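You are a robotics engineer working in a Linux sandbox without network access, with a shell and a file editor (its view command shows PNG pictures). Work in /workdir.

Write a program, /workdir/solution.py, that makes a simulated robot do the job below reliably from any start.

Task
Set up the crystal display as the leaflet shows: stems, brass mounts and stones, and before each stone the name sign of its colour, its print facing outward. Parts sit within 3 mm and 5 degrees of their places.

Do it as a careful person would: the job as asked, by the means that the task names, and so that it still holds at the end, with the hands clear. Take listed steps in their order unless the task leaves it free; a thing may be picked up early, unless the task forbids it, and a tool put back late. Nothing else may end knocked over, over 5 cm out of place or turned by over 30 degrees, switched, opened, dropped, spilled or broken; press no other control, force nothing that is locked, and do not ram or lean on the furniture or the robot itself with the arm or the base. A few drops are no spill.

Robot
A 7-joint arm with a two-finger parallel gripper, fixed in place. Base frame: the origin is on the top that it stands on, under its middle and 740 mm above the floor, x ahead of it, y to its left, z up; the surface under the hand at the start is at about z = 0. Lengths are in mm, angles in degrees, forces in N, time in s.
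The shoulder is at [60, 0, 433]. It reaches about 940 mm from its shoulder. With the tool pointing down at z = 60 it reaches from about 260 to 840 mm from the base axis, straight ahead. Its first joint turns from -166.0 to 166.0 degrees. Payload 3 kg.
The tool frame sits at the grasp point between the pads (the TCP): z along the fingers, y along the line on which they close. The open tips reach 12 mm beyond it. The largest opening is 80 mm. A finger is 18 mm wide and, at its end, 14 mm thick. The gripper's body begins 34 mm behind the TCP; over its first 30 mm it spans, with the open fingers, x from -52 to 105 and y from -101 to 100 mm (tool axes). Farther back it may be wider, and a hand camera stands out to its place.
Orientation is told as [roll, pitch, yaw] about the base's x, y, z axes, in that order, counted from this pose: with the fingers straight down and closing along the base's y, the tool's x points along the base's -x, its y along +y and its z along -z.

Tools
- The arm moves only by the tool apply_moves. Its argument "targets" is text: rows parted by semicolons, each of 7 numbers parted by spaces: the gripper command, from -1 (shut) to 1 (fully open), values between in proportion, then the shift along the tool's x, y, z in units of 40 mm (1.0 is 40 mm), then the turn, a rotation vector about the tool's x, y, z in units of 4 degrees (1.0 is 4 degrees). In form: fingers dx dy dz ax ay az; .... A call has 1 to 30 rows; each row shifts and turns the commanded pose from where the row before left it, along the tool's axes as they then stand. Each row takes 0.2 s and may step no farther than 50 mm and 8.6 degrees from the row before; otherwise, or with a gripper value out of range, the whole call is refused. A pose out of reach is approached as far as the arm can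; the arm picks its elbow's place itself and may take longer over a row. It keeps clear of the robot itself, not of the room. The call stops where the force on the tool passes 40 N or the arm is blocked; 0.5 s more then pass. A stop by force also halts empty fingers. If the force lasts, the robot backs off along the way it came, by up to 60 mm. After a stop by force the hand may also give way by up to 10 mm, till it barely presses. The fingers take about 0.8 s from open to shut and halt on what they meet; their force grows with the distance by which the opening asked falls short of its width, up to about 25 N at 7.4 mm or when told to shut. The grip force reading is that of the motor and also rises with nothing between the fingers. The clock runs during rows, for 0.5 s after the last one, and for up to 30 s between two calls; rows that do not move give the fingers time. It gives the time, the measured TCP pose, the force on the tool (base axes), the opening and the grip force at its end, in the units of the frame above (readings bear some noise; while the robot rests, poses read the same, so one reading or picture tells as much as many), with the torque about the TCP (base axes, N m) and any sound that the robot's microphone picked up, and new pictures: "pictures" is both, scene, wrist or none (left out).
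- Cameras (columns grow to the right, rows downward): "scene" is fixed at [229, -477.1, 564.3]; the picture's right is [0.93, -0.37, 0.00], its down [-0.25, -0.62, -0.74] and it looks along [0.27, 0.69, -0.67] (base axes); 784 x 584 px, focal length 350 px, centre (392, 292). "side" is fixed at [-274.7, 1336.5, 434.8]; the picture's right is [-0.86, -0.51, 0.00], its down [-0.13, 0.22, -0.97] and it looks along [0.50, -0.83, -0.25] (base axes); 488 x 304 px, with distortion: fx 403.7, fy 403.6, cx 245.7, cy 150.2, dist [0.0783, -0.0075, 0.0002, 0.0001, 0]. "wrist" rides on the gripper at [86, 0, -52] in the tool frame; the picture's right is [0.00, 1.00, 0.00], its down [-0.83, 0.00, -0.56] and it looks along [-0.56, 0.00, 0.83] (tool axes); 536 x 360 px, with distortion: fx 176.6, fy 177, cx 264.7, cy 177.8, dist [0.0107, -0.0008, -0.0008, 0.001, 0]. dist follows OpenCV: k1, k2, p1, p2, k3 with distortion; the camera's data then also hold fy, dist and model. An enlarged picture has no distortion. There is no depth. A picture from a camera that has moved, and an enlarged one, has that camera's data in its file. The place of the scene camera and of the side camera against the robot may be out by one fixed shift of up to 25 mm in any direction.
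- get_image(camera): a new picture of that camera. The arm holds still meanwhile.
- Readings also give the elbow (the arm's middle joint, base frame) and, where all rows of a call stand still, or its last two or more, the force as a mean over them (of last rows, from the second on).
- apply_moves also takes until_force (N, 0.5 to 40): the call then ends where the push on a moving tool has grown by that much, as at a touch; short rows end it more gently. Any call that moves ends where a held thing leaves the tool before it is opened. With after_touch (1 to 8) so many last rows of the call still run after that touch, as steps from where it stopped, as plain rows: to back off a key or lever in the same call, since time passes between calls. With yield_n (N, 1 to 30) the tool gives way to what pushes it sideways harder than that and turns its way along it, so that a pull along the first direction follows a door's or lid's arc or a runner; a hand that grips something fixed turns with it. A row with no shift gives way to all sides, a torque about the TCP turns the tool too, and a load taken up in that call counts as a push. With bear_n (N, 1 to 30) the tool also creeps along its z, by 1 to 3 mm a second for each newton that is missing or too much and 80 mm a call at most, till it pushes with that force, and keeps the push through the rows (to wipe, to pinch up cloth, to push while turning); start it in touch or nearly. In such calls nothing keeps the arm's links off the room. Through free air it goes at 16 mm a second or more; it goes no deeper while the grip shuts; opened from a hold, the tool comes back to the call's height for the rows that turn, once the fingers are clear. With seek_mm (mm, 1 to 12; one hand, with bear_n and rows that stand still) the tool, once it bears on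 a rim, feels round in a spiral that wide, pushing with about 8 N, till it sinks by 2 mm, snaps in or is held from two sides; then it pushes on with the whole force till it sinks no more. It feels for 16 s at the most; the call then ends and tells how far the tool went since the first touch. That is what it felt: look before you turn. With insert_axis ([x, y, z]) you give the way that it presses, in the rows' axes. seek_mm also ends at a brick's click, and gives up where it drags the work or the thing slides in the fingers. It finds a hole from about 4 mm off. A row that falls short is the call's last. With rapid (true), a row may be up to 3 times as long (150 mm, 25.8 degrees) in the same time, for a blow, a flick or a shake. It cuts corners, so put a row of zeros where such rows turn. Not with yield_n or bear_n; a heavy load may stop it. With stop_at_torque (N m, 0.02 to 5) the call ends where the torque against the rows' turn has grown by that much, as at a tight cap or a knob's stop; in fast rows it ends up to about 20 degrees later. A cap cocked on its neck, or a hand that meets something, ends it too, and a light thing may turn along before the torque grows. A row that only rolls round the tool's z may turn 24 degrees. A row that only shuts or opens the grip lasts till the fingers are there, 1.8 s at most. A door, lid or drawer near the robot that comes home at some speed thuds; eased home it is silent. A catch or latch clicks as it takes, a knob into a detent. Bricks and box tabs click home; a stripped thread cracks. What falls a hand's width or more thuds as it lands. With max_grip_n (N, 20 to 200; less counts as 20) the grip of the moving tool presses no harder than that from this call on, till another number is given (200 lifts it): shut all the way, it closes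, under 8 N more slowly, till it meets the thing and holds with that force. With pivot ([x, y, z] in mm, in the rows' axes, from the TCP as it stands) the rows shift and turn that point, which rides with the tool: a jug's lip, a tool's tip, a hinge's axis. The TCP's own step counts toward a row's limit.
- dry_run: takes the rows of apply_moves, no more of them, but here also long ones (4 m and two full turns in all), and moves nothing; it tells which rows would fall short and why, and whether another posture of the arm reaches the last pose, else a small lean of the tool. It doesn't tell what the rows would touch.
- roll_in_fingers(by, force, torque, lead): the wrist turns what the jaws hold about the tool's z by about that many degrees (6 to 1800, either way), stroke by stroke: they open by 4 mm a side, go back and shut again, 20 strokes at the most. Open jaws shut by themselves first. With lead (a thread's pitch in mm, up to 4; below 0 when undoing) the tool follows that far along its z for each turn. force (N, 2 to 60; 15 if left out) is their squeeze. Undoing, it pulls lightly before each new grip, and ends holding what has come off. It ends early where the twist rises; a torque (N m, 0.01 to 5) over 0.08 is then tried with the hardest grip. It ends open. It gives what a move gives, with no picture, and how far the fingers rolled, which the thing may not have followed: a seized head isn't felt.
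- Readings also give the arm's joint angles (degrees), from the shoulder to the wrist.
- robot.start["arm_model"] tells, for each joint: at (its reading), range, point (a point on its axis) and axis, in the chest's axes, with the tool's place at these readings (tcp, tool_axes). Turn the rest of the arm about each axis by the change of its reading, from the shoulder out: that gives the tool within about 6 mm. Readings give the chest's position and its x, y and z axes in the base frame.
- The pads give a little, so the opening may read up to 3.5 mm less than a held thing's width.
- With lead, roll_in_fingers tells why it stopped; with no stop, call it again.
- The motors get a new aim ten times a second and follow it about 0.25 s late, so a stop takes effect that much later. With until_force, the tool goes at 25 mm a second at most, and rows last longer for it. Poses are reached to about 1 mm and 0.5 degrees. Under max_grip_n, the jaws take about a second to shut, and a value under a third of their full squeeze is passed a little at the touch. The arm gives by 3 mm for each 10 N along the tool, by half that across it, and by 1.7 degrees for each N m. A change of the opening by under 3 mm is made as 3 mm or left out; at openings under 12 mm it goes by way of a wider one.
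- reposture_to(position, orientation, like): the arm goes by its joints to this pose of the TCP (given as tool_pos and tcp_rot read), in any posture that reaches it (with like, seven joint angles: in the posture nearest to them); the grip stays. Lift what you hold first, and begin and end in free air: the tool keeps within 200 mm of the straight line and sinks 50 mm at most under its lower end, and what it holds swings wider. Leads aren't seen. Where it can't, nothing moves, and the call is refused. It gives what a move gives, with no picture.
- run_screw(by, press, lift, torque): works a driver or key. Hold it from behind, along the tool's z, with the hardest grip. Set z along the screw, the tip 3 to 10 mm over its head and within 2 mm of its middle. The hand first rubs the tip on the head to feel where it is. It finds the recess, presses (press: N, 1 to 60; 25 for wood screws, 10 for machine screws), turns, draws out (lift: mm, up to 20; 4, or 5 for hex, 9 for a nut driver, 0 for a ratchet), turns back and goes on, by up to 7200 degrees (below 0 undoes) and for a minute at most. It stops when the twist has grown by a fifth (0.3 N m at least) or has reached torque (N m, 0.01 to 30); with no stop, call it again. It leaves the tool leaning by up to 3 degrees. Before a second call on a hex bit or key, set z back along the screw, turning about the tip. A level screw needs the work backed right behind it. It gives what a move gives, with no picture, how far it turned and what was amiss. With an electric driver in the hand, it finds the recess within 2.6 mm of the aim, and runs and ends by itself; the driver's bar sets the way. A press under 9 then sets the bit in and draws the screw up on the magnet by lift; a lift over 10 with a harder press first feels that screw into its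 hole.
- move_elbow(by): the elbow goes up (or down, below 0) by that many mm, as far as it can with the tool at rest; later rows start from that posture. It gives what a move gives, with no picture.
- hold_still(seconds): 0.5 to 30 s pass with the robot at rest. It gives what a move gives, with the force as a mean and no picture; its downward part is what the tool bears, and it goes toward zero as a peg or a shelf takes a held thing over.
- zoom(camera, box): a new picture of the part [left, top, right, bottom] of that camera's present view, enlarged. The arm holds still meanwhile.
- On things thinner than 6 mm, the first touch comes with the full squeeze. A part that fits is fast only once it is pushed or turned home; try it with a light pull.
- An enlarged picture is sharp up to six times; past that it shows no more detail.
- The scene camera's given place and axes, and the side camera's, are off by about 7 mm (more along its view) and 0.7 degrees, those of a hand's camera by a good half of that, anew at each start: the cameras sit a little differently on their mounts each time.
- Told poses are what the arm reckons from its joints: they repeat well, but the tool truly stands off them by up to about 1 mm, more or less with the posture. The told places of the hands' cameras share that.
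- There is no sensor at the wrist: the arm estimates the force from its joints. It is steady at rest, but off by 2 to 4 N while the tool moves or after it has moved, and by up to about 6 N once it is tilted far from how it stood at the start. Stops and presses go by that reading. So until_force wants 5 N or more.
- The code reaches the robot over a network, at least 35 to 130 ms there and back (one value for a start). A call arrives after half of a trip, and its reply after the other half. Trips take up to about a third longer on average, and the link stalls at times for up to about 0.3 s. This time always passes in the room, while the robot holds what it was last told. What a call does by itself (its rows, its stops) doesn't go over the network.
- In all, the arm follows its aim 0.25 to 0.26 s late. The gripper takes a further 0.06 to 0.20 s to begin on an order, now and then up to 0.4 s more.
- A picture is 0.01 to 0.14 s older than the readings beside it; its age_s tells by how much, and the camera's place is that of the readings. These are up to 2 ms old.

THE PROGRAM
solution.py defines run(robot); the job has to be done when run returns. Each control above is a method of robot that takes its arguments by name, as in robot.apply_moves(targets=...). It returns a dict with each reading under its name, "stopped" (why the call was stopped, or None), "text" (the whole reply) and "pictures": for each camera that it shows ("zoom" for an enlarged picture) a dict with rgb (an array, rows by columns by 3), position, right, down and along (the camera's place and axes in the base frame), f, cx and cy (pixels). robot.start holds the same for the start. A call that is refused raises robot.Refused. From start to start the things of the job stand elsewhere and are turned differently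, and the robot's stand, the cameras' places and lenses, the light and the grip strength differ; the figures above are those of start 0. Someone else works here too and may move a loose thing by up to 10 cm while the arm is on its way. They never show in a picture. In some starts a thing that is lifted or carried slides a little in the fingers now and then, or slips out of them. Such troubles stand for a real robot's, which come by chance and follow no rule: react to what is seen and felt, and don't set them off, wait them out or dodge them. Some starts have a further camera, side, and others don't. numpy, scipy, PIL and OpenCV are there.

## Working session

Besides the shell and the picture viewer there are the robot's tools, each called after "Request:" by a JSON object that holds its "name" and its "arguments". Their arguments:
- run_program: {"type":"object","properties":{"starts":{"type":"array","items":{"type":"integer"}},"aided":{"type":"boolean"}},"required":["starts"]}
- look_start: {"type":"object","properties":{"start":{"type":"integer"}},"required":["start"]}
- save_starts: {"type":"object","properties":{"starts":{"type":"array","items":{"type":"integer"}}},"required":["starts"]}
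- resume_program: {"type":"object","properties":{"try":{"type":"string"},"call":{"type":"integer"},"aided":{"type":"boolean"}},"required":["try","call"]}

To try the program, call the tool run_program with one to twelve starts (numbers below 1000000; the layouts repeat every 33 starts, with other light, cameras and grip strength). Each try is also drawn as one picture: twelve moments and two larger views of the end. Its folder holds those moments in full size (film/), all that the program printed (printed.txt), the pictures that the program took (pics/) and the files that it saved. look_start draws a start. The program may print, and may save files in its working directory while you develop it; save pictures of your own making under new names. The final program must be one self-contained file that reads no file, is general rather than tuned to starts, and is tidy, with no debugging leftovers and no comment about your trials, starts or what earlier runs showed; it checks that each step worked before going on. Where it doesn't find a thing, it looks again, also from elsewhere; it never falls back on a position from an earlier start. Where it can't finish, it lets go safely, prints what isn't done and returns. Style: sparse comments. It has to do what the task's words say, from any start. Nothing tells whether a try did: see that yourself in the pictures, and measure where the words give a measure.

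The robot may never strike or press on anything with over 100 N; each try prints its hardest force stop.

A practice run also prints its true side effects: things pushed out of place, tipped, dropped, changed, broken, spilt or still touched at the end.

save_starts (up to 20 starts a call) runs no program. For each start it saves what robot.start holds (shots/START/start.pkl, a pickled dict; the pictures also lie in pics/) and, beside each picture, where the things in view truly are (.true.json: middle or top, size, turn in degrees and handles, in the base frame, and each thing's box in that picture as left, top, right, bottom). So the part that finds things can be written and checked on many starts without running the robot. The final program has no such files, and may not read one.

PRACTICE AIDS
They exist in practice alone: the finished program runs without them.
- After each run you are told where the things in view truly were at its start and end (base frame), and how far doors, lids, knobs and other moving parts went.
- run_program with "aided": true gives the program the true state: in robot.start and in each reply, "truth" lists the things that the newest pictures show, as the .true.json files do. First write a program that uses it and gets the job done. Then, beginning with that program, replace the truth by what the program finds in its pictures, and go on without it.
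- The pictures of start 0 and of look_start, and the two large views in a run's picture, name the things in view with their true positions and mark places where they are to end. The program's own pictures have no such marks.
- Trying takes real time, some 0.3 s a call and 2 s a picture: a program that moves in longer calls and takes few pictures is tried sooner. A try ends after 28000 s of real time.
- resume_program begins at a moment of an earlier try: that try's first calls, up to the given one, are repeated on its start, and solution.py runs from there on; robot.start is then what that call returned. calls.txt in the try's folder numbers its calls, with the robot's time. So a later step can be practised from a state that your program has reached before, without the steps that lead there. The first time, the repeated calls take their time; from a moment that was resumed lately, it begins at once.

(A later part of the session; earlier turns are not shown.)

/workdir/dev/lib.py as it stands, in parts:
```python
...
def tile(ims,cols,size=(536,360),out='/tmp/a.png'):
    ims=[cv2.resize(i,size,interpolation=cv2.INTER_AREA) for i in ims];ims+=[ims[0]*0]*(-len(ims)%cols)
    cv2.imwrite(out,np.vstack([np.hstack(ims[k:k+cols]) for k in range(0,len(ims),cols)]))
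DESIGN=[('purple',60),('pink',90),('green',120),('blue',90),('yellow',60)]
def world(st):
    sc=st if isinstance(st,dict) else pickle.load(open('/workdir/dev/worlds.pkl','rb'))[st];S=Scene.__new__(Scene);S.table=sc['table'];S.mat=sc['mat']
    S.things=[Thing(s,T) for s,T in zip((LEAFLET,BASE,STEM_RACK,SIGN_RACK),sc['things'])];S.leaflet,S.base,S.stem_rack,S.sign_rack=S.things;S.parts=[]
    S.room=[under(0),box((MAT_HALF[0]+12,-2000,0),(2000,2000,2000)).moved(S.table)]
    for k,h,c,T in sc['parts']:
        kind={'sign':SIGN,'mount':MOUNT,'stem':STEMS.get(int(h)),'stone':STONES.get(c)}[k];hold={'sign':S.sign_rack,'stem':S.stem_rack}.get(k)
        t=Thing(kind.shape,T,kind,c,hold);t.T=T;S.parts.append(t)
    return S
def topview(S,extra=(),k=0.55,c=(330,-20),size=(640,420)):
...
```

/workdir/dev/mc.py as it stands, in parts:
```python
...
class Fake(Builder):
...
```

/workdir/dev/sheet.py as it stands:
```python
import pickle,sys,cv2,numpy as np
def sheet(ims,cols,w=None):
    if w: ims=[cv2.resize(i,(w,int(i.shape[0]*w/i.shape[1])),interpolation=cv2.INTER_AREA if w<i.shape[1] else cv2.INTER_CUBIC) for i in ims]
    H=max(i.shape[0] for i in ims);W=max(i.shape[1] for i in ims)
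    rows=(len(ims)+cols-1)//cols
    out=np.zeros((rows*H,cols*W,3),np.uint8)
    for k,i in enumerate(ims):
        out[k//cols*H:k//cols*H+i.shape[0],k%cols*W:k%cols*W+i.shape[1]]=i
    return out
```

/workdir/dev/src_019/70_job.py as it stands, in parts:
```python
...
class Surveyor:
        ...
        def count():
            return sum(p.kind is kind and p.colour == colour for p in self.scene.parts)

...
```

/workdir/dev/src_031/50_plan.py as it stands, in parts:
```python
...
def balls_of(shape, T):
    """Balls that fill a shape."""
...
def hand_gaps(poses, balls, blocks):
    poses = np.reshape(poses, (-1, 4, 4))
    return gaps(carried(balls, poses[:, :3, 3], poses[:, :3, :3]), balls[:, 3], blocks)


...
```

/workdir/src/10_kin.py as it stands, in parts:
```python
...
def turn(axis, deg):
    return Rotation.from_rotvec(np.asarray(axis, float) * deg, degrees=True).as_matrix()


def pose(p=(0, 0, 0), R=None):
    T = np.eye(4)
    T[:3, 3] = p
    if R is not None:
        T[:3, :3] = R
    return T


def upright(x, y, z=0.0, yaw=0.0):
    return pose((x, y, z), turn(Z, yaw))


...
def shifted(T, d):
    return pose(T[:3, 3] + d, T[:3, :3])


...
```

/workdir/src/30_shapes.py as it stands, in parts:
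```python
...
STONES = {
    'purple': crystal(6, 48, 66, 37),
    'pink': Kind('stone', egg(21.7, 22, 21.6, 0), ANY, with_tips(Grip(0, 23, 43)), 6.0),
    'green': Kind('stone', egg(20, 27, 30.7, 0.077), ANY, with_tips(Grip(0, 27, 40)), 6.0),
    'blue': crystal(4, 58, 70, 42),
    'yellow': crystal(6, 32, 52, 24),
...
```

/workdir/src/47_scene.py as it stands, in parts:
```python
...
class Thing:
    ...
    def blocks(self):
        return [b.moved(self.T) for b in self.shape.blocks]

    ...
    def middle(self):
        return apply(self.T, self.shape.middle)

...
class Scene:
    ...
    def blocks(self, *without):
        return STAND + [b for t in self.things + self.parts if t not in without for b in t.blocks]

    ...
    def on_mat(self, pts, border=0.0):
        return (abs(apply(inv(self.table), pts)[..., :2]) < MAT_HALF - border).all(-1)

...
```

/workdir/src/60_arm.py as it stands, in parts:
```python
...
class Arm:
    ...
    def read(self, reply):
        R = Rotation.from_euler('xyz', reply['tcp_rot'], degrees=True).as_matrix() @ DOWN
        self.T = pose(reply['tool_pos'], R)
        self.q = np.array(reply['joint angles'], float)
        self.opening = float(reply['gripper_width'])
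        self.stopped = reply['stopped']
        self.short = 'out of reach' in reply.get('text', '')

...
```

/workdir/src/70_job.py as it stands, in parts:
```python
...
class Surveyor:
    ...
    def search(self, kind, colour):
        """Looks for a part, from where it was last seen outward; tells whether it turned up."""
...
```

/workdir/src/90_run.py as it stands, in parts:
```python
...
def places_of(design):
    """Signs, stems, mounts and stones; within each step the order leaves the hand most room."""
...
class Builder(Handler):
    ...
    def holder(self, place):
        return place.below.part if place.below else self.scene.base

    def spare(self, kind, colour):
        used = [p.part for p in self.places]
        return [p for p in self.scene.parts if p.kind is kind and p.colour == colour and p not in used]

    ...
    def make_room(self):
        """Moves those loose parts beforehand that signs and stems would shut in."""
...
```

```bash
cd /workdir && cat src/50_plan.py; grep -n "COVERED\|^PLATE\|^STAND" src/*.py
```

```text
# ---------------------------------------------------------------- keeping clear

# Balls (x, y, z, radius) that cover the arm, by link, and the hand, in the tool's frame.
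ARM_BALLS = {
    2: [(0, 0, -200, 62), (0, 0, -130, 60), (0, 0, -70, 60)],
    3: [(0, 0, -55, 60), (0, 0, 55, 60), (-50, 50, 0, 60)],
    4: [(0, 0, -280, 60), (0, 10, -220, 60), (0, 55, -165, 45), (0, 78, -115, 38), (0, 82, -65, 40),
        (0, 60, 0, 60), (0, 90, 0, 46)],
    5: [(0, 0, 8, 52), (44, 0, 5, 50), (88, 40, 0, 48), (88, -10, 0, 47)],
}
HAND_BALLS = np.array(
    [(x, y, -45, 11) for x in (-9, 0, 9) for y in np.linspace(-91, 91, 15)]
    + [(0, y, z, 21) for y in np.linspace(-83, 83, 9) for z in (-62, -82)]
    + [(-41, y, z, 13.5) for y in (-7, 7) for z in (-52, -68)]
    + [(88, -6, -61, 19), (88, 6, -61, 19), (58, 0, -77, 11), (40, 0, -84, 11), (0, 0, -96, 32), (0, 0, -125, 46),
       (0, 0, -155, 45), (0, -66, -122, 25), (0, 60, -118, 16), (0, 90, -105, 14)], float)
FINGER_BALLS = np.array([(x, y, z, 5) for x in (-4.5, 4.5) for y in (5, 9.5) for z in (7.5, -2)]
                        + [(0, 11, -12, 9.5), (0, 15, -24, 11.5)], float)
ARM_LINK = np.concatenate([[k] * len(b) for k, b in ARM_BALLS.items()])
ARM_SPOT = np.concatenate([np.array(b, float) for b in ARM_BALLS.values()])
FAR = 60.0


def finger_balls(opening):
    one = FINGER_BALLS + [0, opening / 2, 0, 0]
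    return np.r_[one, one * [1, -1, 1, 1]]


def hand_balls(opening):
    return np.r_[HAND_BALLS, finger_balls(opening)]


OPEN_HAND = np.r_[HAND_BALLS, finger_balls(80) + [0, 0, 0, 3]]


def balls_of(shape, T):
    """Balls that fill a shape."""
    balls = []
    for block in shape.blocks:
        r = min(block.half.min(), 7.0)
        steps = [np.linspace(r - h, h - r, int(np.ceil((h - r) / 4)) + 1) for h in block.half]
        pts = np.stack(np.meshgrid(*steps), -1).reshape(-1, 3)
        if block.round:
            pts = np.concatenate([ring(block.half[0] - r, z, 12 if block.half[0] > r else 1) for z in steps[2]])
        balls.append(np.c_[apply(T @ block.T, pts), np.full(len(pts), r)])
    return np.concatenate(balls)


def gaps(pts, radii, blocks):
    """Least distance of each set of balls (n, balls, 3) from the blocks, up to FAR."""
    least = np.full(len(pts), FAR)
    if not len(pts):
        return least
    middle = pts.mean(1)
    size = (np.linalg.norm(pts - middle[:, None], axis=-1) + radii).max(1)
    for block in blocks:
        near = block.distance(middle) - size < least
        if near.any():
            least[near] = np.minimum(least[near], (block.distance(pts[near]) - radii).min(1))
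    return least


def carried(balls, origins, axes):
    return balls[:, :3] @ axes.transpose(0, 2, 1) + origins[:, None]


def hand_gaps(poses, balls, blocks):
    poses = np.reshape(poses, (-1, 4, 4))
    return gaps(carried(balls, poses[:, :3, 3], poses[:, :3, :3]), balls[:, 3], blocks)


def free_gaps(poses, balls, blocks):
    """Like hand_gaps, with the zone round its stand that the robot keeps its hand out of, as if that were open."""
    return np.minimum(hand_gaps(poses, balls, blocks), hand_gaps(poses, OPEN_HAND, GUARDED))


def segment_gaps(pts, radii, a, b, radius):
    run = (b - a)[:, None]
    part = np.clip(((pts - a[:, None]) * run).sum(-1) / (run ** 2).sum(-1), 0, 1)
    return (np.linalg.norm(pts - a[:, None] - part[..., None] * run, axis=-1) - radii).min(1) - radius


def arm_gaps(q, blocks):
    """Clearance of the arm's links from the blocks, and of wrist and hand from the arm."""
    p, R = link_frames(q)
    pts = p[:, ARM_LINK] + np.einsum('nbij,bj->nbi', R[:, ARM_LINK], ARM_SPOT[:, :3])
    least = gaps(pts, ARM_SPOT[:, 3], blocks)
    big = HAND_BALLS[HAND_BALLS[:, 3] > 13]
    hand = carried(big, p[:, 6], R[:, 6])
    ends = np.concatenate([pts[:, -7:], hand], 1)
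    radii = np.r_[ARM_SPOT[-7:, 3], big[:, 3]]
    across = 65 * R[:, 1, :, 2]
    for a, b, radius in ((p[:, 0] - 200 * Z, p[:, 0], 66), (p[:, 0] - across, p[:, 0] + across, 78),
                         (p[:, 0], p[:, 2], 66)):
        least = np.minimum(least, segment_gaps(ends, radii, a, b, radius))
    return np.minimum(least, segment_gaps(hand, big[:, 3], p[:, 4] - 120 * R[:, 4, :, 2], p[:, 3], 55))


def posture_costs(q):
    room = joint_room(q)
    return ((np.maximum(0, 1 - room / [25, 25, 25, 12, 25, 25, 25]) ** 2).sum(1) * 3
            + (q[:, 2] / 110) ** 2 + (q[:, 4] / 110) ** 2 + (q[:, 4] / 120) ** 6
            + (np.maximum(0, abs(q[:, 0]) - 100) / 50) ** 2)


def best_postures(poses, blocks, start=None, count=1):
    """Postures for the last of a row of nearby tool poses from which the others can be tracked.

    Each comes as (cost, joints at every pose)."""
    q = postures(poses[0])
    q = q[joint_room(q).min(1) > 2.5]
    if not len(q):
        return []
    q = q[np.argsort(posture_costs(q))[:70]]
    cost, trail = np.zeros(len(q)), np.zeros((len(q), 0, 7))
    for k, T in enumerate(poses):
        miss = 0
        if k:
            q, miss = track(q, T)
        gap = arm_gaps(q, blocks)
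        keep = (miss < 0.5) & (joint_room(q).min(1) > 2.5) & (gap > 8)
        if not keep.any():
            return []
        cost = np.maximum(cost, posture_costs(q) + 2 * np.maximum(0, 1 - gap / 40) ** 2)[keep]
        q, trail = q[keep], np.concatenate([trail, q[:, None]], 1)[keep]
    cost = cost + (abs(trail[:, -1] - trail[:, 0]).max(1) / 50) ** 2
    if start is not None:
        cost = cost + abs(q - start) @ [1, 1, 1, 1, 1, 1, 0.5] / 400
    picks = []
    for i in np.argsort(cost):
        if len(picks) < count and all(abs(q[i] - t[-1]).max() > 30 for _, t in picks):
            picks.append((cost[i], trail[i]))
    return picks


class Router:
    """Finds ways through joint space that keep arm, hand and load off the blocks."""

    def __init__(self, balls, blocks, below):
        self.balls, self.blocks = balls, blocks + below
        self.rng = np.random.default_rng(1)

    def gaps(self, q):
        p, R = link_frames(q)
        poses = np.zeros((len(p), 4, 4))
        poses[:, :3, :3], poses[:, :3, 3] = R[:, 6], p[:, 6]
        least = np.minimum(free_gaps(poses, self.balls, self.blocks), arm_gaps(q, self.blocks))
        return np.where(poses[:, 2, 2] > 0.3, -1, least)

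    def clear(self, a, b):
        q = np.linspace(a, b, int(abs(b - a) @ [0.9, 0.9, 0.7, 0.7, 0.3, 0.3, 0.15]) + 3)
        need = np.full(len(q), self.margin)
        for end, gap in self.ends:
            need = np.minimum(need, gap - 1.5 + 0.6 * abs(q - end).max(1))
        return all((self.gaps(q[k::4]) >= need[k::4]).all() for k in (2, 0, 1, 3) if k < len(q))

    def lifted(self, q, height):
        T = tool_pose(q)
        for z in np.arange(T[2, 3] + 40, height + 39, 40):
            T[2, 3] = z
            inward = T[:3, 3] - SHOULDER
            T[:2, 3] += unit(inward[:2]) * np.clip(400 - np.hypot(*inward[:2]), -1, 1) * 12
            higher, miss = track(q, T)
            if miss[0] < 30:
                q = np.clip(higher[0], JOINT_MIN + 3, JOINT_MAX - 3)
        return q

    def route(self, start, goal):
        self.ends = [(q, self.gaps(q)[0]) for q in (start, goal)]
        for self.margin in (22.0, 12.0):
            for height in (0, 130, 190, 250, 320, 400):
                way = [start, self.lifted(start, height), self.lifted(goal, height), goal]
                if all(self.clear(a, b) for a, b in zip(way, way[1:])):
                    return self.shortened(way)
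            way = self.explore(start, goal)
            if way:
                return self.shortened(way)
        return None

    def explore(self, start, goal):
        trees = [[(start, None)], [(goal, None)]]
        for k in range(260):
            mix = self.rng.uniform()
            aim = mix * start + (1 - mix) * goal + self.rng.normal(0, 1, 7) * [25, 25, 25, 25, 30, 30, 20]
            aim = np.clip(aim, JOINT_MIN + 5, JOINT_MAX - 5)
            tips = []
            for tree in trees[::1 if k % 2 else -1]:
                node = min(tree, key=lambda n: abs(n[0] - aim).sum())
                reach = min(1, (400 if tips else 30) / max(abs(aim - node[0]).max(), 1e-6))
                aim = node[0] + reach * (aim - node[0])
                if not self.clear(node[0], aim):
                    break
                tree.append((aim, node))
                tips.append(tree[-1])
            if len(tips) == 2:
                halves = [[], []]
                for half, node in zip(halves, tips[::1 if k % 2 else -1]):
                    while node:
                        half.append(node[0])
                        node = node[1]
                return halves[0][::-1] + halves[1][1:]
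        return None

    def shortened(self, way):
        short, i = [way[0]], 0
        while i < len(way) - 1:
            i = next(j for j in range(len(way) - 1, i, -1) if j == i + 1 or self.clear(way[i], way[j]))
            if abs(way[i] - short[-1]).max() > 1e-6:
                short.append(way[i])
        return short
src/30_shapes.py:139:PLATE = box((-200, -135, 70), (150, 215, 100))
src/30_shapes.py:140:COVERED = box((-200, -105, -50), (120, 185, 100))
src/30_shapes.py:141:STAND = [PLATE, drum(110, 0, 70), drum(35, 100, 1500, -172, 170), drum(75, 100, 245, 60),
src/70_job.py:348:                if (wanted and blob.grain < 3 and COVERED.distance(blob.spot) > 0
```

```bash
cd /workdir && cat dev/mc.py dev/lib.py | cut -c1-200; sed -n 136,237p src/30_shapes.py
```

```text
from lib import *
from multiprocessing import Pool
# mc.py kind n [seed0] : kinematic trial of the recovery planning after a random drop
class Fake(Builder):
    def __init__(s,S):
        s.scene=S;s.rng=np.random.default_rng(0);s.part=s.grip=s.held=None;s.lost=[];s.failed=[];s.last_seen={};s.log=[]
        s.arm=type('A',(),dict(q=SURVEY.copy(),T=tool_pose(SURVEY),opening=0))()
    def take(s,part,plan):
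        part.holder=part.seat=None;s.part=part;s.grip=plan.grip;s.held=plan.held;s.arm.q=plan.take.q_loaded;s.arm.T=tool_pose(s.arm.q);s.cost=plan.cost;part.T=s.arm.T@s.held
    def put(s,holder,seat):
        p=s.part;s.part=None;p.holder,p.seat,p.local=holder,seat if holder else None,seat
        if lean_of(seat)>30:
            p.T=rest(s.scene,p.kind,seat[:3,:3],p.middle)
        s.log.append("%s%s>%s(%.0f)"%('' if p is s.victim else '*',p.kind.name[:3]+('' if p.kind is not SIGN else 'Ff'[s.grip.drop>0] if s.grip.width<9 else 'Ee'[s.grip.drop>0]),'bed' if lean_of(seat)
    def push(s,part,far=False):
        q,st=plan_push(s.scene,part,s.arm.q,s.rng,far) or (None,None)
        if not st: s.log.append('nopush');return False
        d=(st[2]-st[1])[:3,3];a=part.T[:3,2]
        if part.kind.name=='stem': d=d-(d-a*(d@a))/2
        part.T=rest(s.scene,part.kind,part.T[:3,:3],part.middle+d);s.log.append('push%.0f'%np.linalg.norm(d));return True
    def drag(s,h,shift): h.holder.T=shifted(h.holder.T,shift);s.log.append('drag')
def rest(S,kind,R,p):
    sh=kind.shape;l=lean_of(R)
    if kind is MOUNT and 30<l<130: R=turn(unit(np.cross(Z,R[:,2])),69-l)@R
    elif kind.name=='stone' and kind.round and l>30: R=turn(unit(np.cross(Z,R[:,2])),94-l)@R
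    else: R=laid_down(sh,Rotation.from_matrix(R[None])).as_matrix()[0]
    T=pose(p,R)@pose(-sh.middle);T=shifted(T,(S.top_under(p)-apply(T,sh.points)[:,2].min())*Z)
    return T@upright(0,0,0,np.degrees(np.arctan2(T[2,1],T[2,0]))*kind.round)
def setup(name,seed):
    rng=np.random.default_rng(seed);S=world(int(rng.integers(20)));B=Fake(S)
    for p in S.parts: p.seat=p.local if p.holder else None
    B.places=places_of(DESIGN);k={'sign':0,'stem':5,'mount':10,'stone':15}[name]+rng.integers(5)
    for pl in B.places[:k]:
        p=B.spare(pl.kind,pl.colour)[0];p.holder,p.seat,p.local=B.holder(pl),pl.seat,pl.seat;pl.part=p
    pl=B.places[k];c=B.spare(pl.kind,pl.colour);p=B.victim=c[rng.integers(len(c))];a=p.middle;b=(B.holder(pl).T@pl.seat)[:3,3];p.holder=p.seat=None
    others=S.blocks(p)+S.room
    for _ in range(1000):
        at=a+(b-a)*rng.uniform()**1.5+rng.normal(0,40,3);R=turn(Z,rng.uniform(0,360))@turn(Y,90)@turn(Z,rng.choice([0,180]) if name=='sign' else rng.uniform(0,360))
        if name=='mount' and rng.random()<.2: R=turn(Y,180)
        p.T=rest(S,p.kind,R,at)
        ok=lambda T:hand_gaps([pose(Z)],balls_of(p.shape,T),others)[0]>0 and S.on_mat(T[:3,3],20)
        if ok(p.T): break
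    if name!='sign' and p.T[2,3]<19 and rng.random()<.6:
        d=unit(np.cross(p.T[:3,2],Z)+1e-9)*rng.choice([-1,1])
        for step in range(150):
            opts=[shifted(pose(p.middle,turn(Z,t))@pose(-p.middle)@p.T,d) for t in ((0,2,-2) if name=='stem' else (0,))];opts=[T for T in opts if ok(T)]
            if not opts: break
            p.T=opts[0]
    return S,B,p,pl
def one(a):
    S,B,p,pl=setup(*a);t=time.time();where=p.middle.round().astype(int).tolist();rel=apply(inv(S.base.T),p.middle).round().astype(int).tolist()[:2]
    n=B.places.index(pl)//5*5+5;B.search=lambda *a:False
    for _ in range(3):
        for k in range(0,n,5):
            if time.time()-t<400: B.complete(B.places[k:k+5])
    done=all(q.part for q in B.places[:n]);log=[l for l in B.log if not(l[0]=='*' and 'goal' in l)]
    r='%s %s%d %s base%s %s %.0fs'%('ok  ' if done else 'FAIL',a[0],a[1],where,rel,' '.join(log)[:110],time.time()-t)
    open('/tmp/mc.log','a').write(r+'\n');return r
if __name__=='__main__':
    seeds=eval(sys.argv[2]);out=Pool(2).map(one,[(k,s) for k in sys.argv[1].split(',') for s in seeds],1)
    hard=[o for o in out if o[0]=='F' or '*' in o or o.count('push')>3 or 'other' in o];print('\n'.join(hard))
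    print(len(out),'cases; fails',sum(o[0]=='F' for o in out),'direct',sum(o.count('>')==1 and 'push' not in o for o in out),'pushed',sum('push' in o for o in out))
    open('/tmp/mc.txt','w').write('\n'.join(out))
import sys,glob,time,json; sys.path.insert(0,'/workdir/dev')
from sheet import *
for _f in sorted(glob.glob('/workdir/src/*.py')): exec(compile(open(_f).read(),_f,'exec'))
np.set_printoptions(suppress=True,precision=2,linewidth=160)
def load(run):
    return [View(p,p['tool'],p['width']) for p in pickle.load(open(f'/workdir/runs/{run}/shots.pkl','rb'))]
def bright(v,k=1):
    im=cv2.resize(v.rgb[...,::-1],None,fx=k,fy=k,interpolation=cv2.INTER_CUBIC)
    return (255*(im/255.)**.6).astype('u1')
def draw(im,v,shape,T,k=1,col=(0,255,0),blocks=()):
    e=Edges(shape,T,v,blocks)
    for u in e.uv: cv2.circle(im,tuple(np.round(((u+.5)*k-.5)*16).astype(int)),8*(k>1)+4,col,-1,cv2.LINE_AA,4)
import functools
View.smooth=functools.cached_property(lambda v:cv2.GaussianBlur(v.rgb.astype(np.float32),(0,0),.7));View.smooth.__set_name__(View,'smooth')
def view_of(dd):
    v=View.__new__(View);v.__dict__.update(dd);return v
def load2(run):
    d=pickle.load(open(f'/workdir/runs/{run}/shots.pkl','rb'));out=[]
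    for tag,dd in d[0]:
        v=View.__new__(View);v.__dict__.update(dd);v.tag=tag;out.append(v)
    return (out,)+tuple(d[1:])
def truth(st):
    tr={}
    for f in glob.glob(f'/workdir/shots/{st%33}/pics/*.true.json'):
        for t in json.load(open(f))['things']: tr[tuple(t['centre'])]=t
    return list(tr.values())
def tile(ims,cols,size=(536,360),out='/tmp/a.png'):
    ims=[cv2.resize(i,size,interpolation=cv2.INTER_AREA) for i in ims];ims+=[ims[0]*0]*(-len(ims)%cols)
    cv2.imwrite(out,np.vstack([np.hstack(ims[k:k+cols]) for k in range(0,len(ims),cols)]))
DESIGN=[('purple',60),('pink',90),('green',120),('blue',90),('yellow',60)]
def world(st):
    sc=st if isinstance(st,dict) else pickle.load(open('/workdir/dev/worlds.pkl','rb'))[st];S=Scene.__new__(Scene);S.table=sc['table'];S.mat=sc['mat']
    S.things=[Thing(s,T) for s,T in zip((LEAFLET,BASE,STEM_RACK,SIGN_RACK),sc['things'])];S.leaflet,S.base,S.stem_rack,S.sign_rack=S.things;S.parts=[]
    S.room=[under(0),box((MAT_HALF[0]+12,-2000,0),(2000,2000,2000)).moved(S.table)]
    for k,h,c,T in sc['parts']:
        kind={'sign':SIGN,'mount':MOUNT,'stem':STEMS.get(int(h)),'stone':STONES.get(c)}[k];hold={'sign':S.sign_rack,'stem':S.stem_rack}.get(k)
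        t=Thing(kind.shape,T,kind,c,hold);t.T=T;S.parts.append(t)
    return S
def topview(S,extra=(),k=0.55,c=(330,-20),size=(640,420)):
    im=np.full((size[1],size[0],3),40,'u1');P=lambda p:np.int32(np.c_[size[0]/2-(p[:,1]-c[1])*k,size[1]/2-(p[:,0]-c[0])*k])
    cv2.polylines(im,[P(apply(S.table,frame(-378,378,-578,578,0)))],True,(90,130,170))
    for b in S.blocks():
        pts=apply(b.T,ring(b.half[0],0,16)) if b.round else corners(b)
        cv2.polylines(im,[cv2.convexHull(P(pts))],True,(200,200,200) if any(b is s for s in STAND) else (80,200,255))
    for T,balls,col in extra:
        for q,r in zip(P(apply(T,balls[:,:3])),balls[:,3]): cv2.circle(im,tuple(map(int,q)),int(r*k),col)
    return im
                [box((0, -SHEET_WIDTH / 2, -120), (SHEET_HEIGHT, SHEET_WIDTH / 2, 0)).moved(SHEET)])
LEAFLET_FOOT = box((0, -210, 0), (190, 210, 3))

PLATE = box((-200, -135, 70), (150, 215, 100))
COVERED = box((-200, -105, -50), (120, 185, 100))
STAND = [PLATE, drum(110, 0, 70), drum(35, 100, 1500, -172, 170), drum(75, 100, 245, 60),
         box((-100, -98, 100), (60, 98, 240))]
GUARDED = [PLATE.grown(1), drum(102, 100, 270, 60)]


class Grip(NamedTuple):
    """Where the fingers close: their turn about the part's axis, the spot on the part and its width there.

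    The spot lies at pad (across, along) on the fingers; with a drop the part is let go that far above its seat.
    With a roll of 90 degrees they close along the axis."""
    yaw: float
    height: float
    width: float
    cost: float = 0.0
    aside: float = 0.0
    pad: tuple = (0, 0)
    drop: float = 0.0
    roll: float = 0.0

    @property
    def spot(self):
        return turn(Z, self.yaw) @ [self.aside, 0, self.height]

    @property
    def edge_on(self):
        """Whether the wrist camera sees only the rim of the sign that is held."""
        return self.width < 5

    @property
    def perches(self):
        """Whether the fingers may come down on a sign's neighbours before it is home."""
        return self.drop > 0 and self.width > 20

    def held(self, tilt):
        """The part's pose in the tool, which leans by the tilt about its closing line."""
        R = turn(Z, self.yaw) @ turn(X, self.roll) @ turn(Y, tilt) @ DOWN
        return inv(pose(self.spot - R @ [self.pad[0], 0, self.pad[1]], R))


class Kind(NamedTuple):
    """A sort of part: its shape, the turns that leave it the same, its grips and how deep it sits in its seat."""
    name: str
    shape: Shape
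    turns: np.ndarray
    grips: list
    depth: float

    @property
    def round(self):
        return self.turns is ANY


def every(step):
    return np.arange(0, 360, step, dtype=float)


def with_tips(*grips):
    """The grips, also with the part nearer to the fingers' tips and corners."""
    return [g._replace(pad=pad, cost=g.cost + cost) for g in grips
            for pad, cost in (((0, 0), 0), ((0, 6), 1), ((5, 7), 3), ((-5, 7), 3))]


def sign_grips():
    faces = with_tips(*[Grip(90, 28, 4, 2 * (aside != 0), aside) for aside in (0, -17, 17)])
    faces.append(Grip(90, 28, 4, 1.5, pad=(0, 12), drop=6))
    ends = [Grip(0, 28, 50, 2.5), Grip(0, 28, 50, 6, pad=(0, 12), drop=9), Grip(0, 6, 50, 5),
            Grip(0, 17, 34, 4, roll=90)]
    return [g._replace(yaw=g.yaw + flip) for g in faces + ends for flip in (0, 180)]


def crystal(sides, shoulder, height, grip):
    grips = [Grip(45, grip, 20.9)] if sides == 4 else [Grip(0, grip, 25.6), Grip(90, grip, 29.4, 2.5)]
    return Kind('stone', prism(sides, shoulder, height), every(360 / sides), with_tips(*grips), 6.0)


ANY = every(15)
SIGN = Kind('sign', sign_shape(), every(360), sign_grips(), 9.0)
STEM_LENGTHS = (60, 60, 90, 90, 120)
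STEM_GRIPS = {22: 0, 14: 0.3, 5: 1.5, 34: 2.5, 50: 3}
STEMS = {n: Kind('stem', stem_shape(n), ANY, [Grip(0, n - h, 10, c) for h, c in STEM_GRIPS.items() if n - h > 30], 18.0)
         for n in set(STEM_LENGTHS)}
MOUNT = Kind('mount', Shape([lathe([(12, 14), (19.5, 20), (19.5, 26.2)]), lathe([(12, 0), (12, 14)])],
                            [drum(19.5, 18, 26.2), drum(12, 0, 18)], [ring(16.5, 26.2), ring(5.3, 0, 24)[::-1]]),
             ANY, with_tips(Grip(0, 23, 39)) + [Grip(0, 5, 24, 5, pad=(0, 8))], 12.0)
STONES = {
    'purple': crystal(6, 48, 66, 37),
    'pink': Kind('stone', egg(21.7, 22, 21.6, 0), ANY, with_tips(Grip(0, 23, 43)), 6.0),
    'green': Kind('stone', egg(20, 27, 30.7, 0.077), ANY, with_tips(Grip(0, 27, 40)), 6.0),
    'blue': crystal(4, 58, 70, 42),
    'yellow': crystal(6, 32, 52, 24),
}
LOOSE = [(MOUNT, None)] + [(kind, colour) for colour, kind in STONES.items()]
INVENTORY = LOOSE + LOOSE[:1] * 4 + [(SIGN, colour) for colour in STONES] + [(STEMS[n], None) for n in STEM_LENGTHS]
HUES = {'purple': 280, 'pink': 352, 'green': 140, 'blue': 226, 'yellow': 42}
# How warm and how green each sign's print is against the grey mat; brass is like the last.
TINTS = {'purple': (0.1, -0.75), 'pink': (0.55, -0.5), 'green': (0.2, 0.85), 'blue': (-0.1, -0.25),
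         'yellow': (1.5, 0.8)}
```

```bash
cd /workdir/dev && cat > mv.py <<'EOF'
from mc import *
import mc
ROOM={}
def setup(name,seed):
    rng=np.random.default_rng(seed);n=seed%20;S=world(n);B=Fake(S)
    for p in S.parts: p.seat=p.local if p.holder else None
    B.places=places_of(DESIGN);B.victim=None
    if n not in ROOM: B.make_room();ROOM[n]=[p.local for p in S.parts];B.log=[]
    for p,T in zip(S.parts,ROOM[n]): p.local=T
    k={'mount':10,'stone':15}[name]+rng.integers(5)
    near=lambda pl:min(B.spare(pl.kind,pl.colour),key=lambda p:np.linalg.norm(p.middle-B.holder(pl).middle))
    for pl in B.places[:k]:
        p=near(pl);p.holder,p.seat,p.local=B.holder(pl),pl.seat,pl.seat;pl.part=p
    pl=B.places[k];p=B.victim=near(pl);others=S.blocks(p)+S.room;T0=p.T
    for _ in range(1000):
        p.T=shifted(T0,turn(Z,rng.uniform(0,360))@X*rng.uniform(40,100))@upright(0,0,0,rng.uniform(-30,30))
        if hand_gaps([pose(-Z)],balls_of(p.shape,p.T),S.blocks(p))[0]>(.5 if p.kind is STONES['blue'] else 3) and S.on_mat(p.T[:3,3],20): break
    return S,B,p,pl
mc.setup=setup
if __name__=='__main__':
    seeds=eval(sys.argv[2]);out=Pool(2).map(mc.one,[(k,s) for k in sys.argv[1].split(',') for s in seeds],1)
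    hard=[o for o in out if o[0]=='F' or '*' in o or 'push' in o];print('\n'.join(hard))
    print(len(out),'cases; fails',sum(o[0]=='F' for o in out),'direct',sum(o.count('>')==1 and 'push' not in o for o in out),'pushed',sum('push' in o for o in out))
EOF
rm -f /tmp/mc.log; export OMP_NUM_THREADS=1 OPENBLAS_NUM_THREADS=1; timeout 3000 python mv.py mount,stone 'range(150)' > /tmp/mv.out 2>&1; cat /tmp/mv.out | cut -c1-170
```

```text
Still running in the background as job /tmp/bash_jobs.1000/79bf184d18dd (pid 8332).
```

```bash
cat /tmp/mv.out | cut -c1-150
```

```text
FAIL mount49 [152, 14, 13] base[-78, 194] nopush nopush nopush nopush nopush nopush nopush nopush nopush 27s
FAIL mount53 [572, 714, 13] base[291, 445] nopush nopush nopush nopush nopush nopush nopush nopush nopush 20s
FAIL mount59 [436, 454, 13] base[349, 243] push4 push12 nopush nopush nopush nopush nopush nopush nopush nopush nopush 16s
FAIL mount87 [824, -51, 13] base[339, 177] push8 nopush nopush push4 nopush nopush nopush nopush push4 nopush nopush push4 nopush 18s
ok   stone27 [156, -238, 33] base[-1, -428] sto>goal(3) *sto>mat(3) 10s
FAIL stone36 [92, -97, 26] base[-94, -324] *sto>mat(5) nopush nopush nopush nopush nopush nopush nopush nopush nopush 13s
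FAIL stone42 [932, -236, 33] base[212, -495] *sto>mat(4) nopush nopush nopush nopush nopush nopush nopush nopush nopush 21s
ok   stone47 [176, -350, 33] base[91, -493] sto>goal(2) *sto>mat(3) 9s
FAIL stone56 [120, -94, 26] base[-77, -302] *sto>mat(5) nopush nopush nopush nopush nopush nopush nopush nopush nopush 14s
FAIL stone92 [940, -153, 22] base[276, -443] nopush nopush nopush nopush nopush nopush nopush nopush nopush 20s
ok   stone107 [105, -272, 33] base[-14, -488] sto>goal(2) *sto>mat(3) 10s
FAIL stone142 [911, -241, 33] base[193, -485] *sto>mat(4) nopush nopush nopush nopush nopush nopush nopush nopush nopush 24s
ok   stone147 [190, -358, 33] base[107, -489] sto>goal(2) *sto>mat(3) 9s
300 cases; fails 9 direct 287 pushed 9
```

```bash
cd /workdir/dev && cat > t70.py <<'EOF'
from mv import *
ims=[]
for a in (('mount',49),('mount',53),('mount',59),('mount',87),('stone',36),('stone',56),('stone',42),('stone',92),('stone',142)):
    S,B,p,pl=setup(*a);im=topview(S,[(np.eye(4),balls_of(p.shape,p.T),(0,0,255))],k=.6,c=p.middle[:2],size=(400,330));cv2.putText(im,'%s%d'%a,(5,15),0,.5,(255,255,255));ims.append(im)
tile(ims,3,(400,330))
EOF
python t70.py
```

```text
(no output)
```

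View /tmp/a.png

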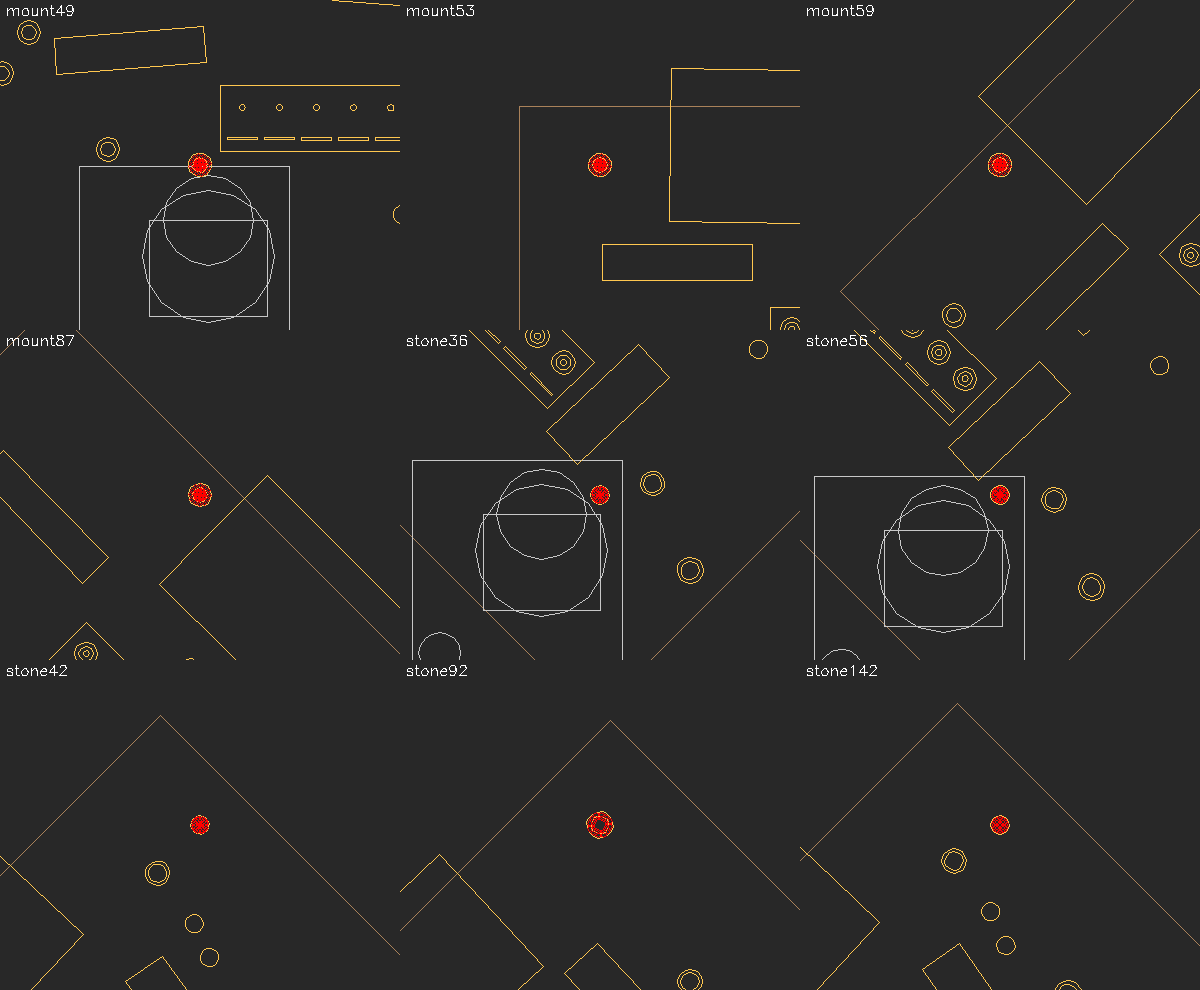

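```bash
cd /workdir/dev && cat > t71.py <<'EOF'
from mc import *
import mc
def setup(n,k,xy):
    S=world(n);B=Fake(S)
    for p in S.parts: p.seat=p.local if p.holder else None
    B.places=places_of(DESIGN)
    near=lambda pl:min(B.spare(pl.kind,pl.colour),key=lambda p:np.linalg.norm(p.middle-B.holder(pl).middle))
    for pl in B.places[:k]:
        p=near(pl);p.holder,p.seat,p.local=B.holder(pl),pl.seat,pl.seat;pl.part=p
    pl=B.places[k];p=B.victim=near(pl);p.T=upright(*xy,0,10)
    return S,B,p,pl
mc.setup=setup
if __name__=='__main__':
    cases=[(12,14,(x,169)) for x in (160,150,140,132,125)]+[(12,14,(80,y)) for y in (215,205,195,185)]+[(16,k,(100,y)) for k in (16,19) for y in (-135,-125,-115,-105)]
    print('\n'.join(Pool(2).map(mc.one,cases,1)))
EOF
export OMP_NUM_THREADS=1 OPENBLAS_NUM_THREADS=1; python t71.py | cut -c1-120; ls ../runs/043_start210/pics | wc -l; grep -n "" ../runs/043_start210/calls.txt | awk '$2>770 && $2<900' | grep -c image; ls ../runs/043_start210/pics | grep png | sed -n '120,175p' | tr '\n' ' '
```

```text
ok   1214 [160, 169, 13] base[-47, 336] mou>goal(5) 1s
ok   1214 [150, 169, 13] base[-54, 343] mou>goal(5) 2s
ok   1214 [140, 169, 13] base[-61, 350] mou>goal(9) 3s
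ok   1214 [132, 169, 13] base[-67, 356] mou>goal(13) 1s
FAIL 1214 [125, 169, 13] base[-72, 361] nopush nopush nopush nopush nopush nopush nopush nopush nopush 15s
ok   1214 [80, 215, 13] base[-71, 425] mou>goal(5) 1s
ok   1214 [80, 205, 13] base[-78, 418] mou>goal(8) 2s
ok   1214 [80, 195, 13] base[-85, 411] mou>goal(13) 1s
FAIL 1214 [80, 185, 13] base[-92, 404] nopush nopush nopush nopush nopush nopush nopush nopush nopush 15s
ok   1616 [100, -135, 26] base[-62, -345] *sto>mat(5) sto>goal(11) 8s
ok   1616 [100, -125, 26] base[-69, -338] *sto>mat(5) sto>goal(43) 7s
FAIL 1616 [100, -115, 26] base[-76, -331] *sto>mat(5) nopush nopush nopush nopush nopush nopush nopush nopush nopush 16s
FAIL 1616 [100, -105, 26] base[-83, -324] *sto>mat(5) nopush nopush nopush nopush nopush nopush nopush nopush nopush 13s
FAIL 1619 [100, -135, 29] base[-62, -345] nopush nopush nopush nopush nopush nopush nopush nopush nopush 48s
FAIL 1619 [100, -125, 29] base[-69, -338] nopush nopush nopush nopush nopush nopush nopush nopush nopush 30s
FAIL 1619 [100, -115, 29] base[-76, -331] nopush nopush nopush nopush nopush nopush nopush nopush nopush 17s
FAIL 1619 [100, -105, 29] base[-83, -324] nopush nopush nopush nopush nopush nopush nopush nopush nopush 11s
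434
6
512_wrist.png 513_zoom.png 515_zoom.png 523_zoom.png 525_zoom.png 535_zoom.png 541_wrist.png 542_zoom.png 544_zoom.png 551_zoom.png 553_zoom.png 561_zoom.png 566_wrist.png 567_zoom.png 569_zoom.png 575_zoom.png 577_zoom.png 589_zoom.png 598_wrist.png 599_zoom.png 601_zoom.png 610_zoom.png 612_zoom.png 621_zoom.png 626_wrist.png 627_zoom.png 629_zoom.png 632_wrist.png 635_wrist.png 638_zoom.png 642_zoom.png 646_zoom.png 649_wrist.png 651_zoom.png 653_zoom.png 656_zoom.png 661_wrist.png 662_zoom.png 664_zoom.png 673_zoom.png 675_zoom.png 684_zoom.png 688_wrist.png 689_zoom.png 691_zoom.png 699_zoom.png 701_zoom.png 710_zoom.png 715_wrist.png 716_zoom.png 718_zoom.png 728_zoom.png 730_zoom.png 738_zoom.png 742_wrist.png 743_zoom.png 
```

```bash
cd /workdir/dev && python - <<'EOF'
from lib import *
tile([cv2.imread('../runs/043_start210/pics/'+n+'.png') for n in '626_wrist 629_zoom 632_wrist 635_wrist 638_zoom 642_zoom 646_zoom 649_wrist 651_zoom'.split()],3,(400,270))
EOF
```

```text
(no output)
```

View /tmp/a.png

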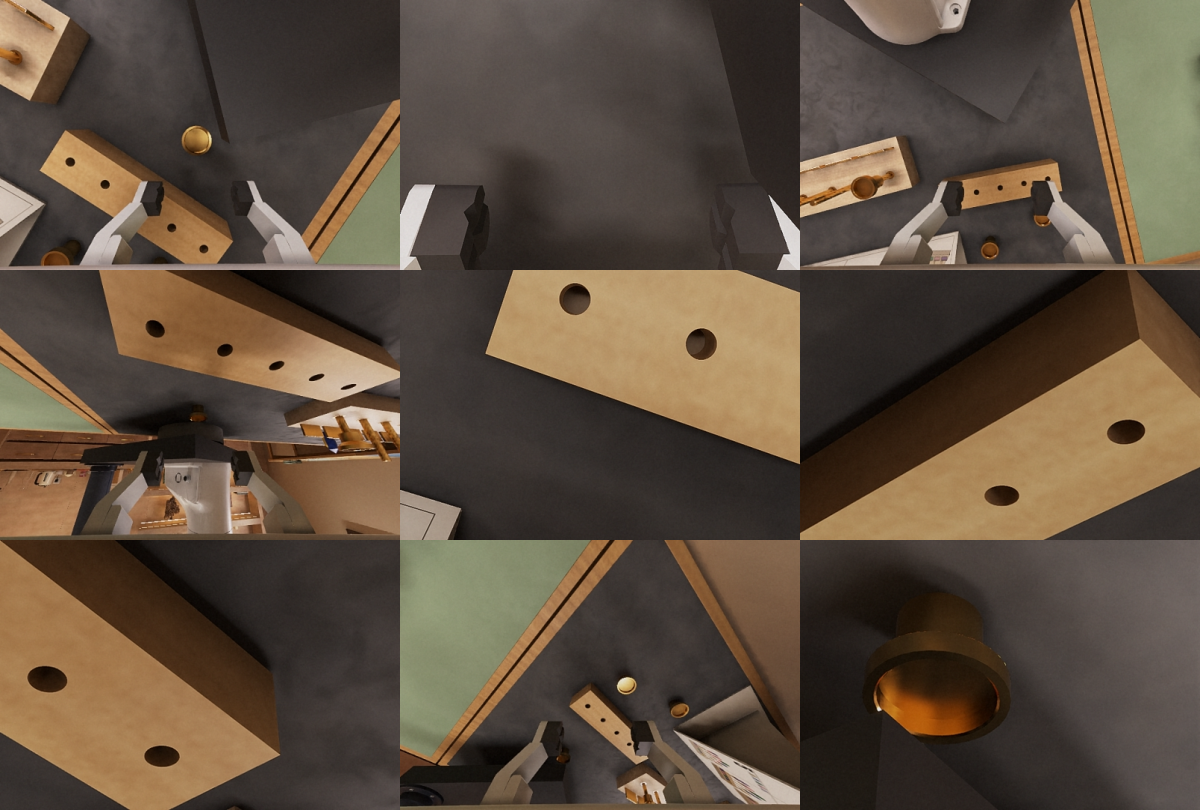

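```bash
ls -la /tmp/mc.txt; grep FAIL /tmp/mc.txt | sed 's/\( nopush\)\{2,\}/ nopush../' | cut -c1-130
```

```text
-rw-r--r-- 1 agent agent 15216 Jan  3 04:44 /tmp/mc.txt
FAIL stem15 [117, 38, 5] base[-64, 268] nopush.. nopus 302s
FAIL stem45 [143, -36, 5] base[-38, 194] nopush *sig>rack(6) nopush.. *ste>rack(4) nopush nopush nopush *ste>rack(5) nopush nopush
FAIL mount1 [20, 130, 16] base[-210, 309] nopush.. nopus 91s
FAIL mount2 [253, 35, 16] base[-75, -116] nopush.. *sig>rack(12) nopush *mou>mat(3) nopush nopush *sig>rack(14) nopush *ste>rack(3
FAIL mount7 [174, -143, 48] base[-6, 86] nopush.. *mou>mat(5) nopush nopush *ste>rack(5) nopush *ste>rack(5) nopush *ste>rack(5) 6
FAIL mount10 [251, 45, 16] base[-28, 175] nopush *mou>mat(3) nopush.. *ste>rack(3) nopush *ste>rack(3) nopush *ste>rack(3) 66s
FAIL mount13 [177, 221, 16] base[52, 311] nopush.. nopus 46s
FAIL mount15 [190, 143, 16] base[9, 373] nopush.. nopus 64s
FAIL mount26 [525, 291, 16] base[347, 114] nopush.. nopus 62s
FAIL mount30 [-6, 207, 16] base[-138, 481] nopush.. nopus 86s
FAIL mount33 [334, 2, 48] base[7, 45] push8 push12 nopush.. *ste>rack(2) nopush *ste>rack(2) nopush *ste>rack(2) 64s
FAIL mount39 [145, 133, 16] base[-84, 222] nopush.. *sig>rack(11) nopush nopush nopush nopush nopush nopush nopush *sig>rack(11) n
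FAIL mount42 [173, 204, 16] base[-106, 134] nopush.. *sig>rack(9) nopush *mou>mat(1) nopush nopush *ste>rack(2) nopush *sig>rack(9
FAIL mount43 [353, 392, 16] base[247, 258] nopush push30 nopush push16 nopush push20 nopush push4 nopush.. 77s
FAIL mount45 [245, -40, 16] base[64, 190] push20 nopush.. push12 push40 push8 push4 nopush nopush nopush nopush nopush nopush nopu
FAIL mount47 [203, 112, 16] base[-77, 42] nopush.. *sig>rack(9) nopush *ste>rack(2) nopush *sig>rack(9) nopush *ste>rack(2) nopush
FAIL stone7 [248, -374, 11] base[67, -144] nopush *sig>rack(6) nopush *sto>mat(1) nopush *mou>mat(1) nopush *ste>rack(2) nopush *s
FAIL stone10 [332, -175, 52] base[53, -45] nopush *mou>mat(4) nopush *mou>mat(3) nopush *mou>mat(3) 59s
FAIL stone11 [763, -237, 13] base[91, -377] nopush *sto>mat(2) nopush *sto>mat(3) nopush.. no 56s
FAIL stone17 [351, -119, 52] base[53, -105] push70 nopush *mou>mat(1) nopush *mou>mat(1) nopush *mou>mat(1) 56s
FAIL stone18 [351, -126, 13] base[-71, -57] nopush *sig>rack(6) nopush *mou>mat(1) nopush *sig>rack(6) nopush *mou>mat(2) nopush *
FAIL stone25 [379, -4, 45] base[-14, -41] nopush *mou>mat(1) nopush *ste>rack(1) nopush *sig>rack(5) push60 push4 nopush *sig>rack
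FAIL stone27 [217, 7, 11] base[-64, -163] nopush *sto>mat(3) nopush *mou>mat(2) nopush *ste>rack(3) nopush.. *st 156s
FAIL stone29 [248, -357, 13] base[67, -127] nopush *mou>mat(1) nopush *ste>rack(2) nopush *sig>rack(1) nopush *mou>mat(2) nopush *
FAIL stone31 [408, 62, 52] base[53, -15] nopush *mou>mat(2) nopush *mou>mat(2) nopush *mou>mat(2) 23s
FAIL stone37 [398, -7, 43] base[-3, -6] nopush *sto>mat(2) nopush *mou>mat(1) nopush *mou>mat(2) nopush *mou>mat(2) 32s
FAIL stone38 [326, 69, 54] base[46, -101] push160 nopush *mou>mat(2) nopush *mou>mat(3) nopush *mou>mat(3) 59s
FAIL sign3 [165, 90, 2] base[-176, -141] nopush.. nopus 94s
```

```bash
cd /workdir && cat > dev/t72.py <<'EOF'
import glob,re,numpy as np
n=0
for f in sorted(glob.glob('/workdir/runs/0[23][0-9]_start*/printed.txt')):
    run=f.split('/')[-2]
    if run[:3] not in ('023','026','027','028','031','032','035','036'): continue
    n+=1;L=[l for l in open(f).read().split('\n') if l[:1].isupper()];take=None;out=[]
    for i,l in enumerate(L):
        if l.startswith('TAKE'): take=l
        if l.startswith('FORGET') and take:
            name=l[7:l.index('[')].strip()
            if name not in take: continue
            nxt=next((m for m in L[i:] if m.startswith('IDENT') and float(re.search(r'score (\S+)',m)[1])>.42 and float(re.search(r'ov (\S+)',m)[1])>.5),None)
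            v=lambda s:np.array(re.search(r'\[([^\]]*)\]',s)[1].split(),float)
            if nxt: out.append('%s:%d/%s%s'%(name.split()[-1][:3],np.linalg.norm((v(nxt)-v(take))[:2]),re.search(r'lean (\d+)',nxt)[1],'^' if v(nxt)[2]>36 else ''))
    if out: print(run[:3],run[9:],*out,end=' | ')
print(n)
EOF
python dev/t72.py
```

```text
023 33 mou:64/69 sto:116/74 sto:29/74 | 023 34 sto:1/0 | 023 36 sto:113/70 sto:86/0 sto:25/0 | 023 38 mou:99/0 | 023 39 sto:427/78 sto:427/78 sto:188/78 sto:55/100 | 023 40 ste:215/90 ste:45/90 ste:46/90 ste:45/90 ste:45/90 ste:44/90 ste:45/90 ste:45/90 ste:46/90 ste:45/90 ste:45/90 ste:45/90 ste:45/90 ste:45/90 ste:45/90 ste:45/90 ste:45/90 ste:45/90 ste:45/90 ste:45/90 ste:46/90 ste:45/90 ste:45/90 ste:45/90 ste:45/90 ste:128/90 | 023 41 sig:248/90 sig:17/90 sig:19/90 sig:411/90 sig:18/90 sig:666/90 | 026 37 sto:88/0 | 026 43 sig:256/90 ste:3/90^ sto:147/91 | 027 36 sig:294/0 | 028 70 sig:277/0 sig:32/90 sto:37/91 | 028 84 sig:201/90 | 031 101 sto:170/82 | 031 103 mou:8/0 mou:154/180 mou:81/69 | 031 110 sig:217/90 sig:16/90 | 031 113 mou:94/0 | 032 132 mou:500/69 | 032 137 mou:203/5 sto:42/68 | 032 145 mou:96/69 | 032 147 sig:195/90 sig:214/13 sig:184/90 sig:9/13 sig:166/0 sig:0/0 sig:0/0 ste:461/90 mou:4/0 sto:115/74 sto:53/82 sto:29/82 sto:28/82 | 032 148 sto:122/91 | 036 176 sto:133/91 sto:85/91 sto:72/91 | 036 178 mou:66/0 | 036 181 sto:78/0 sto:23/0 | 036 183 mou:78/0 | 036 184 mou:77/0 | 036 199 sto:1/0 | 65
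```

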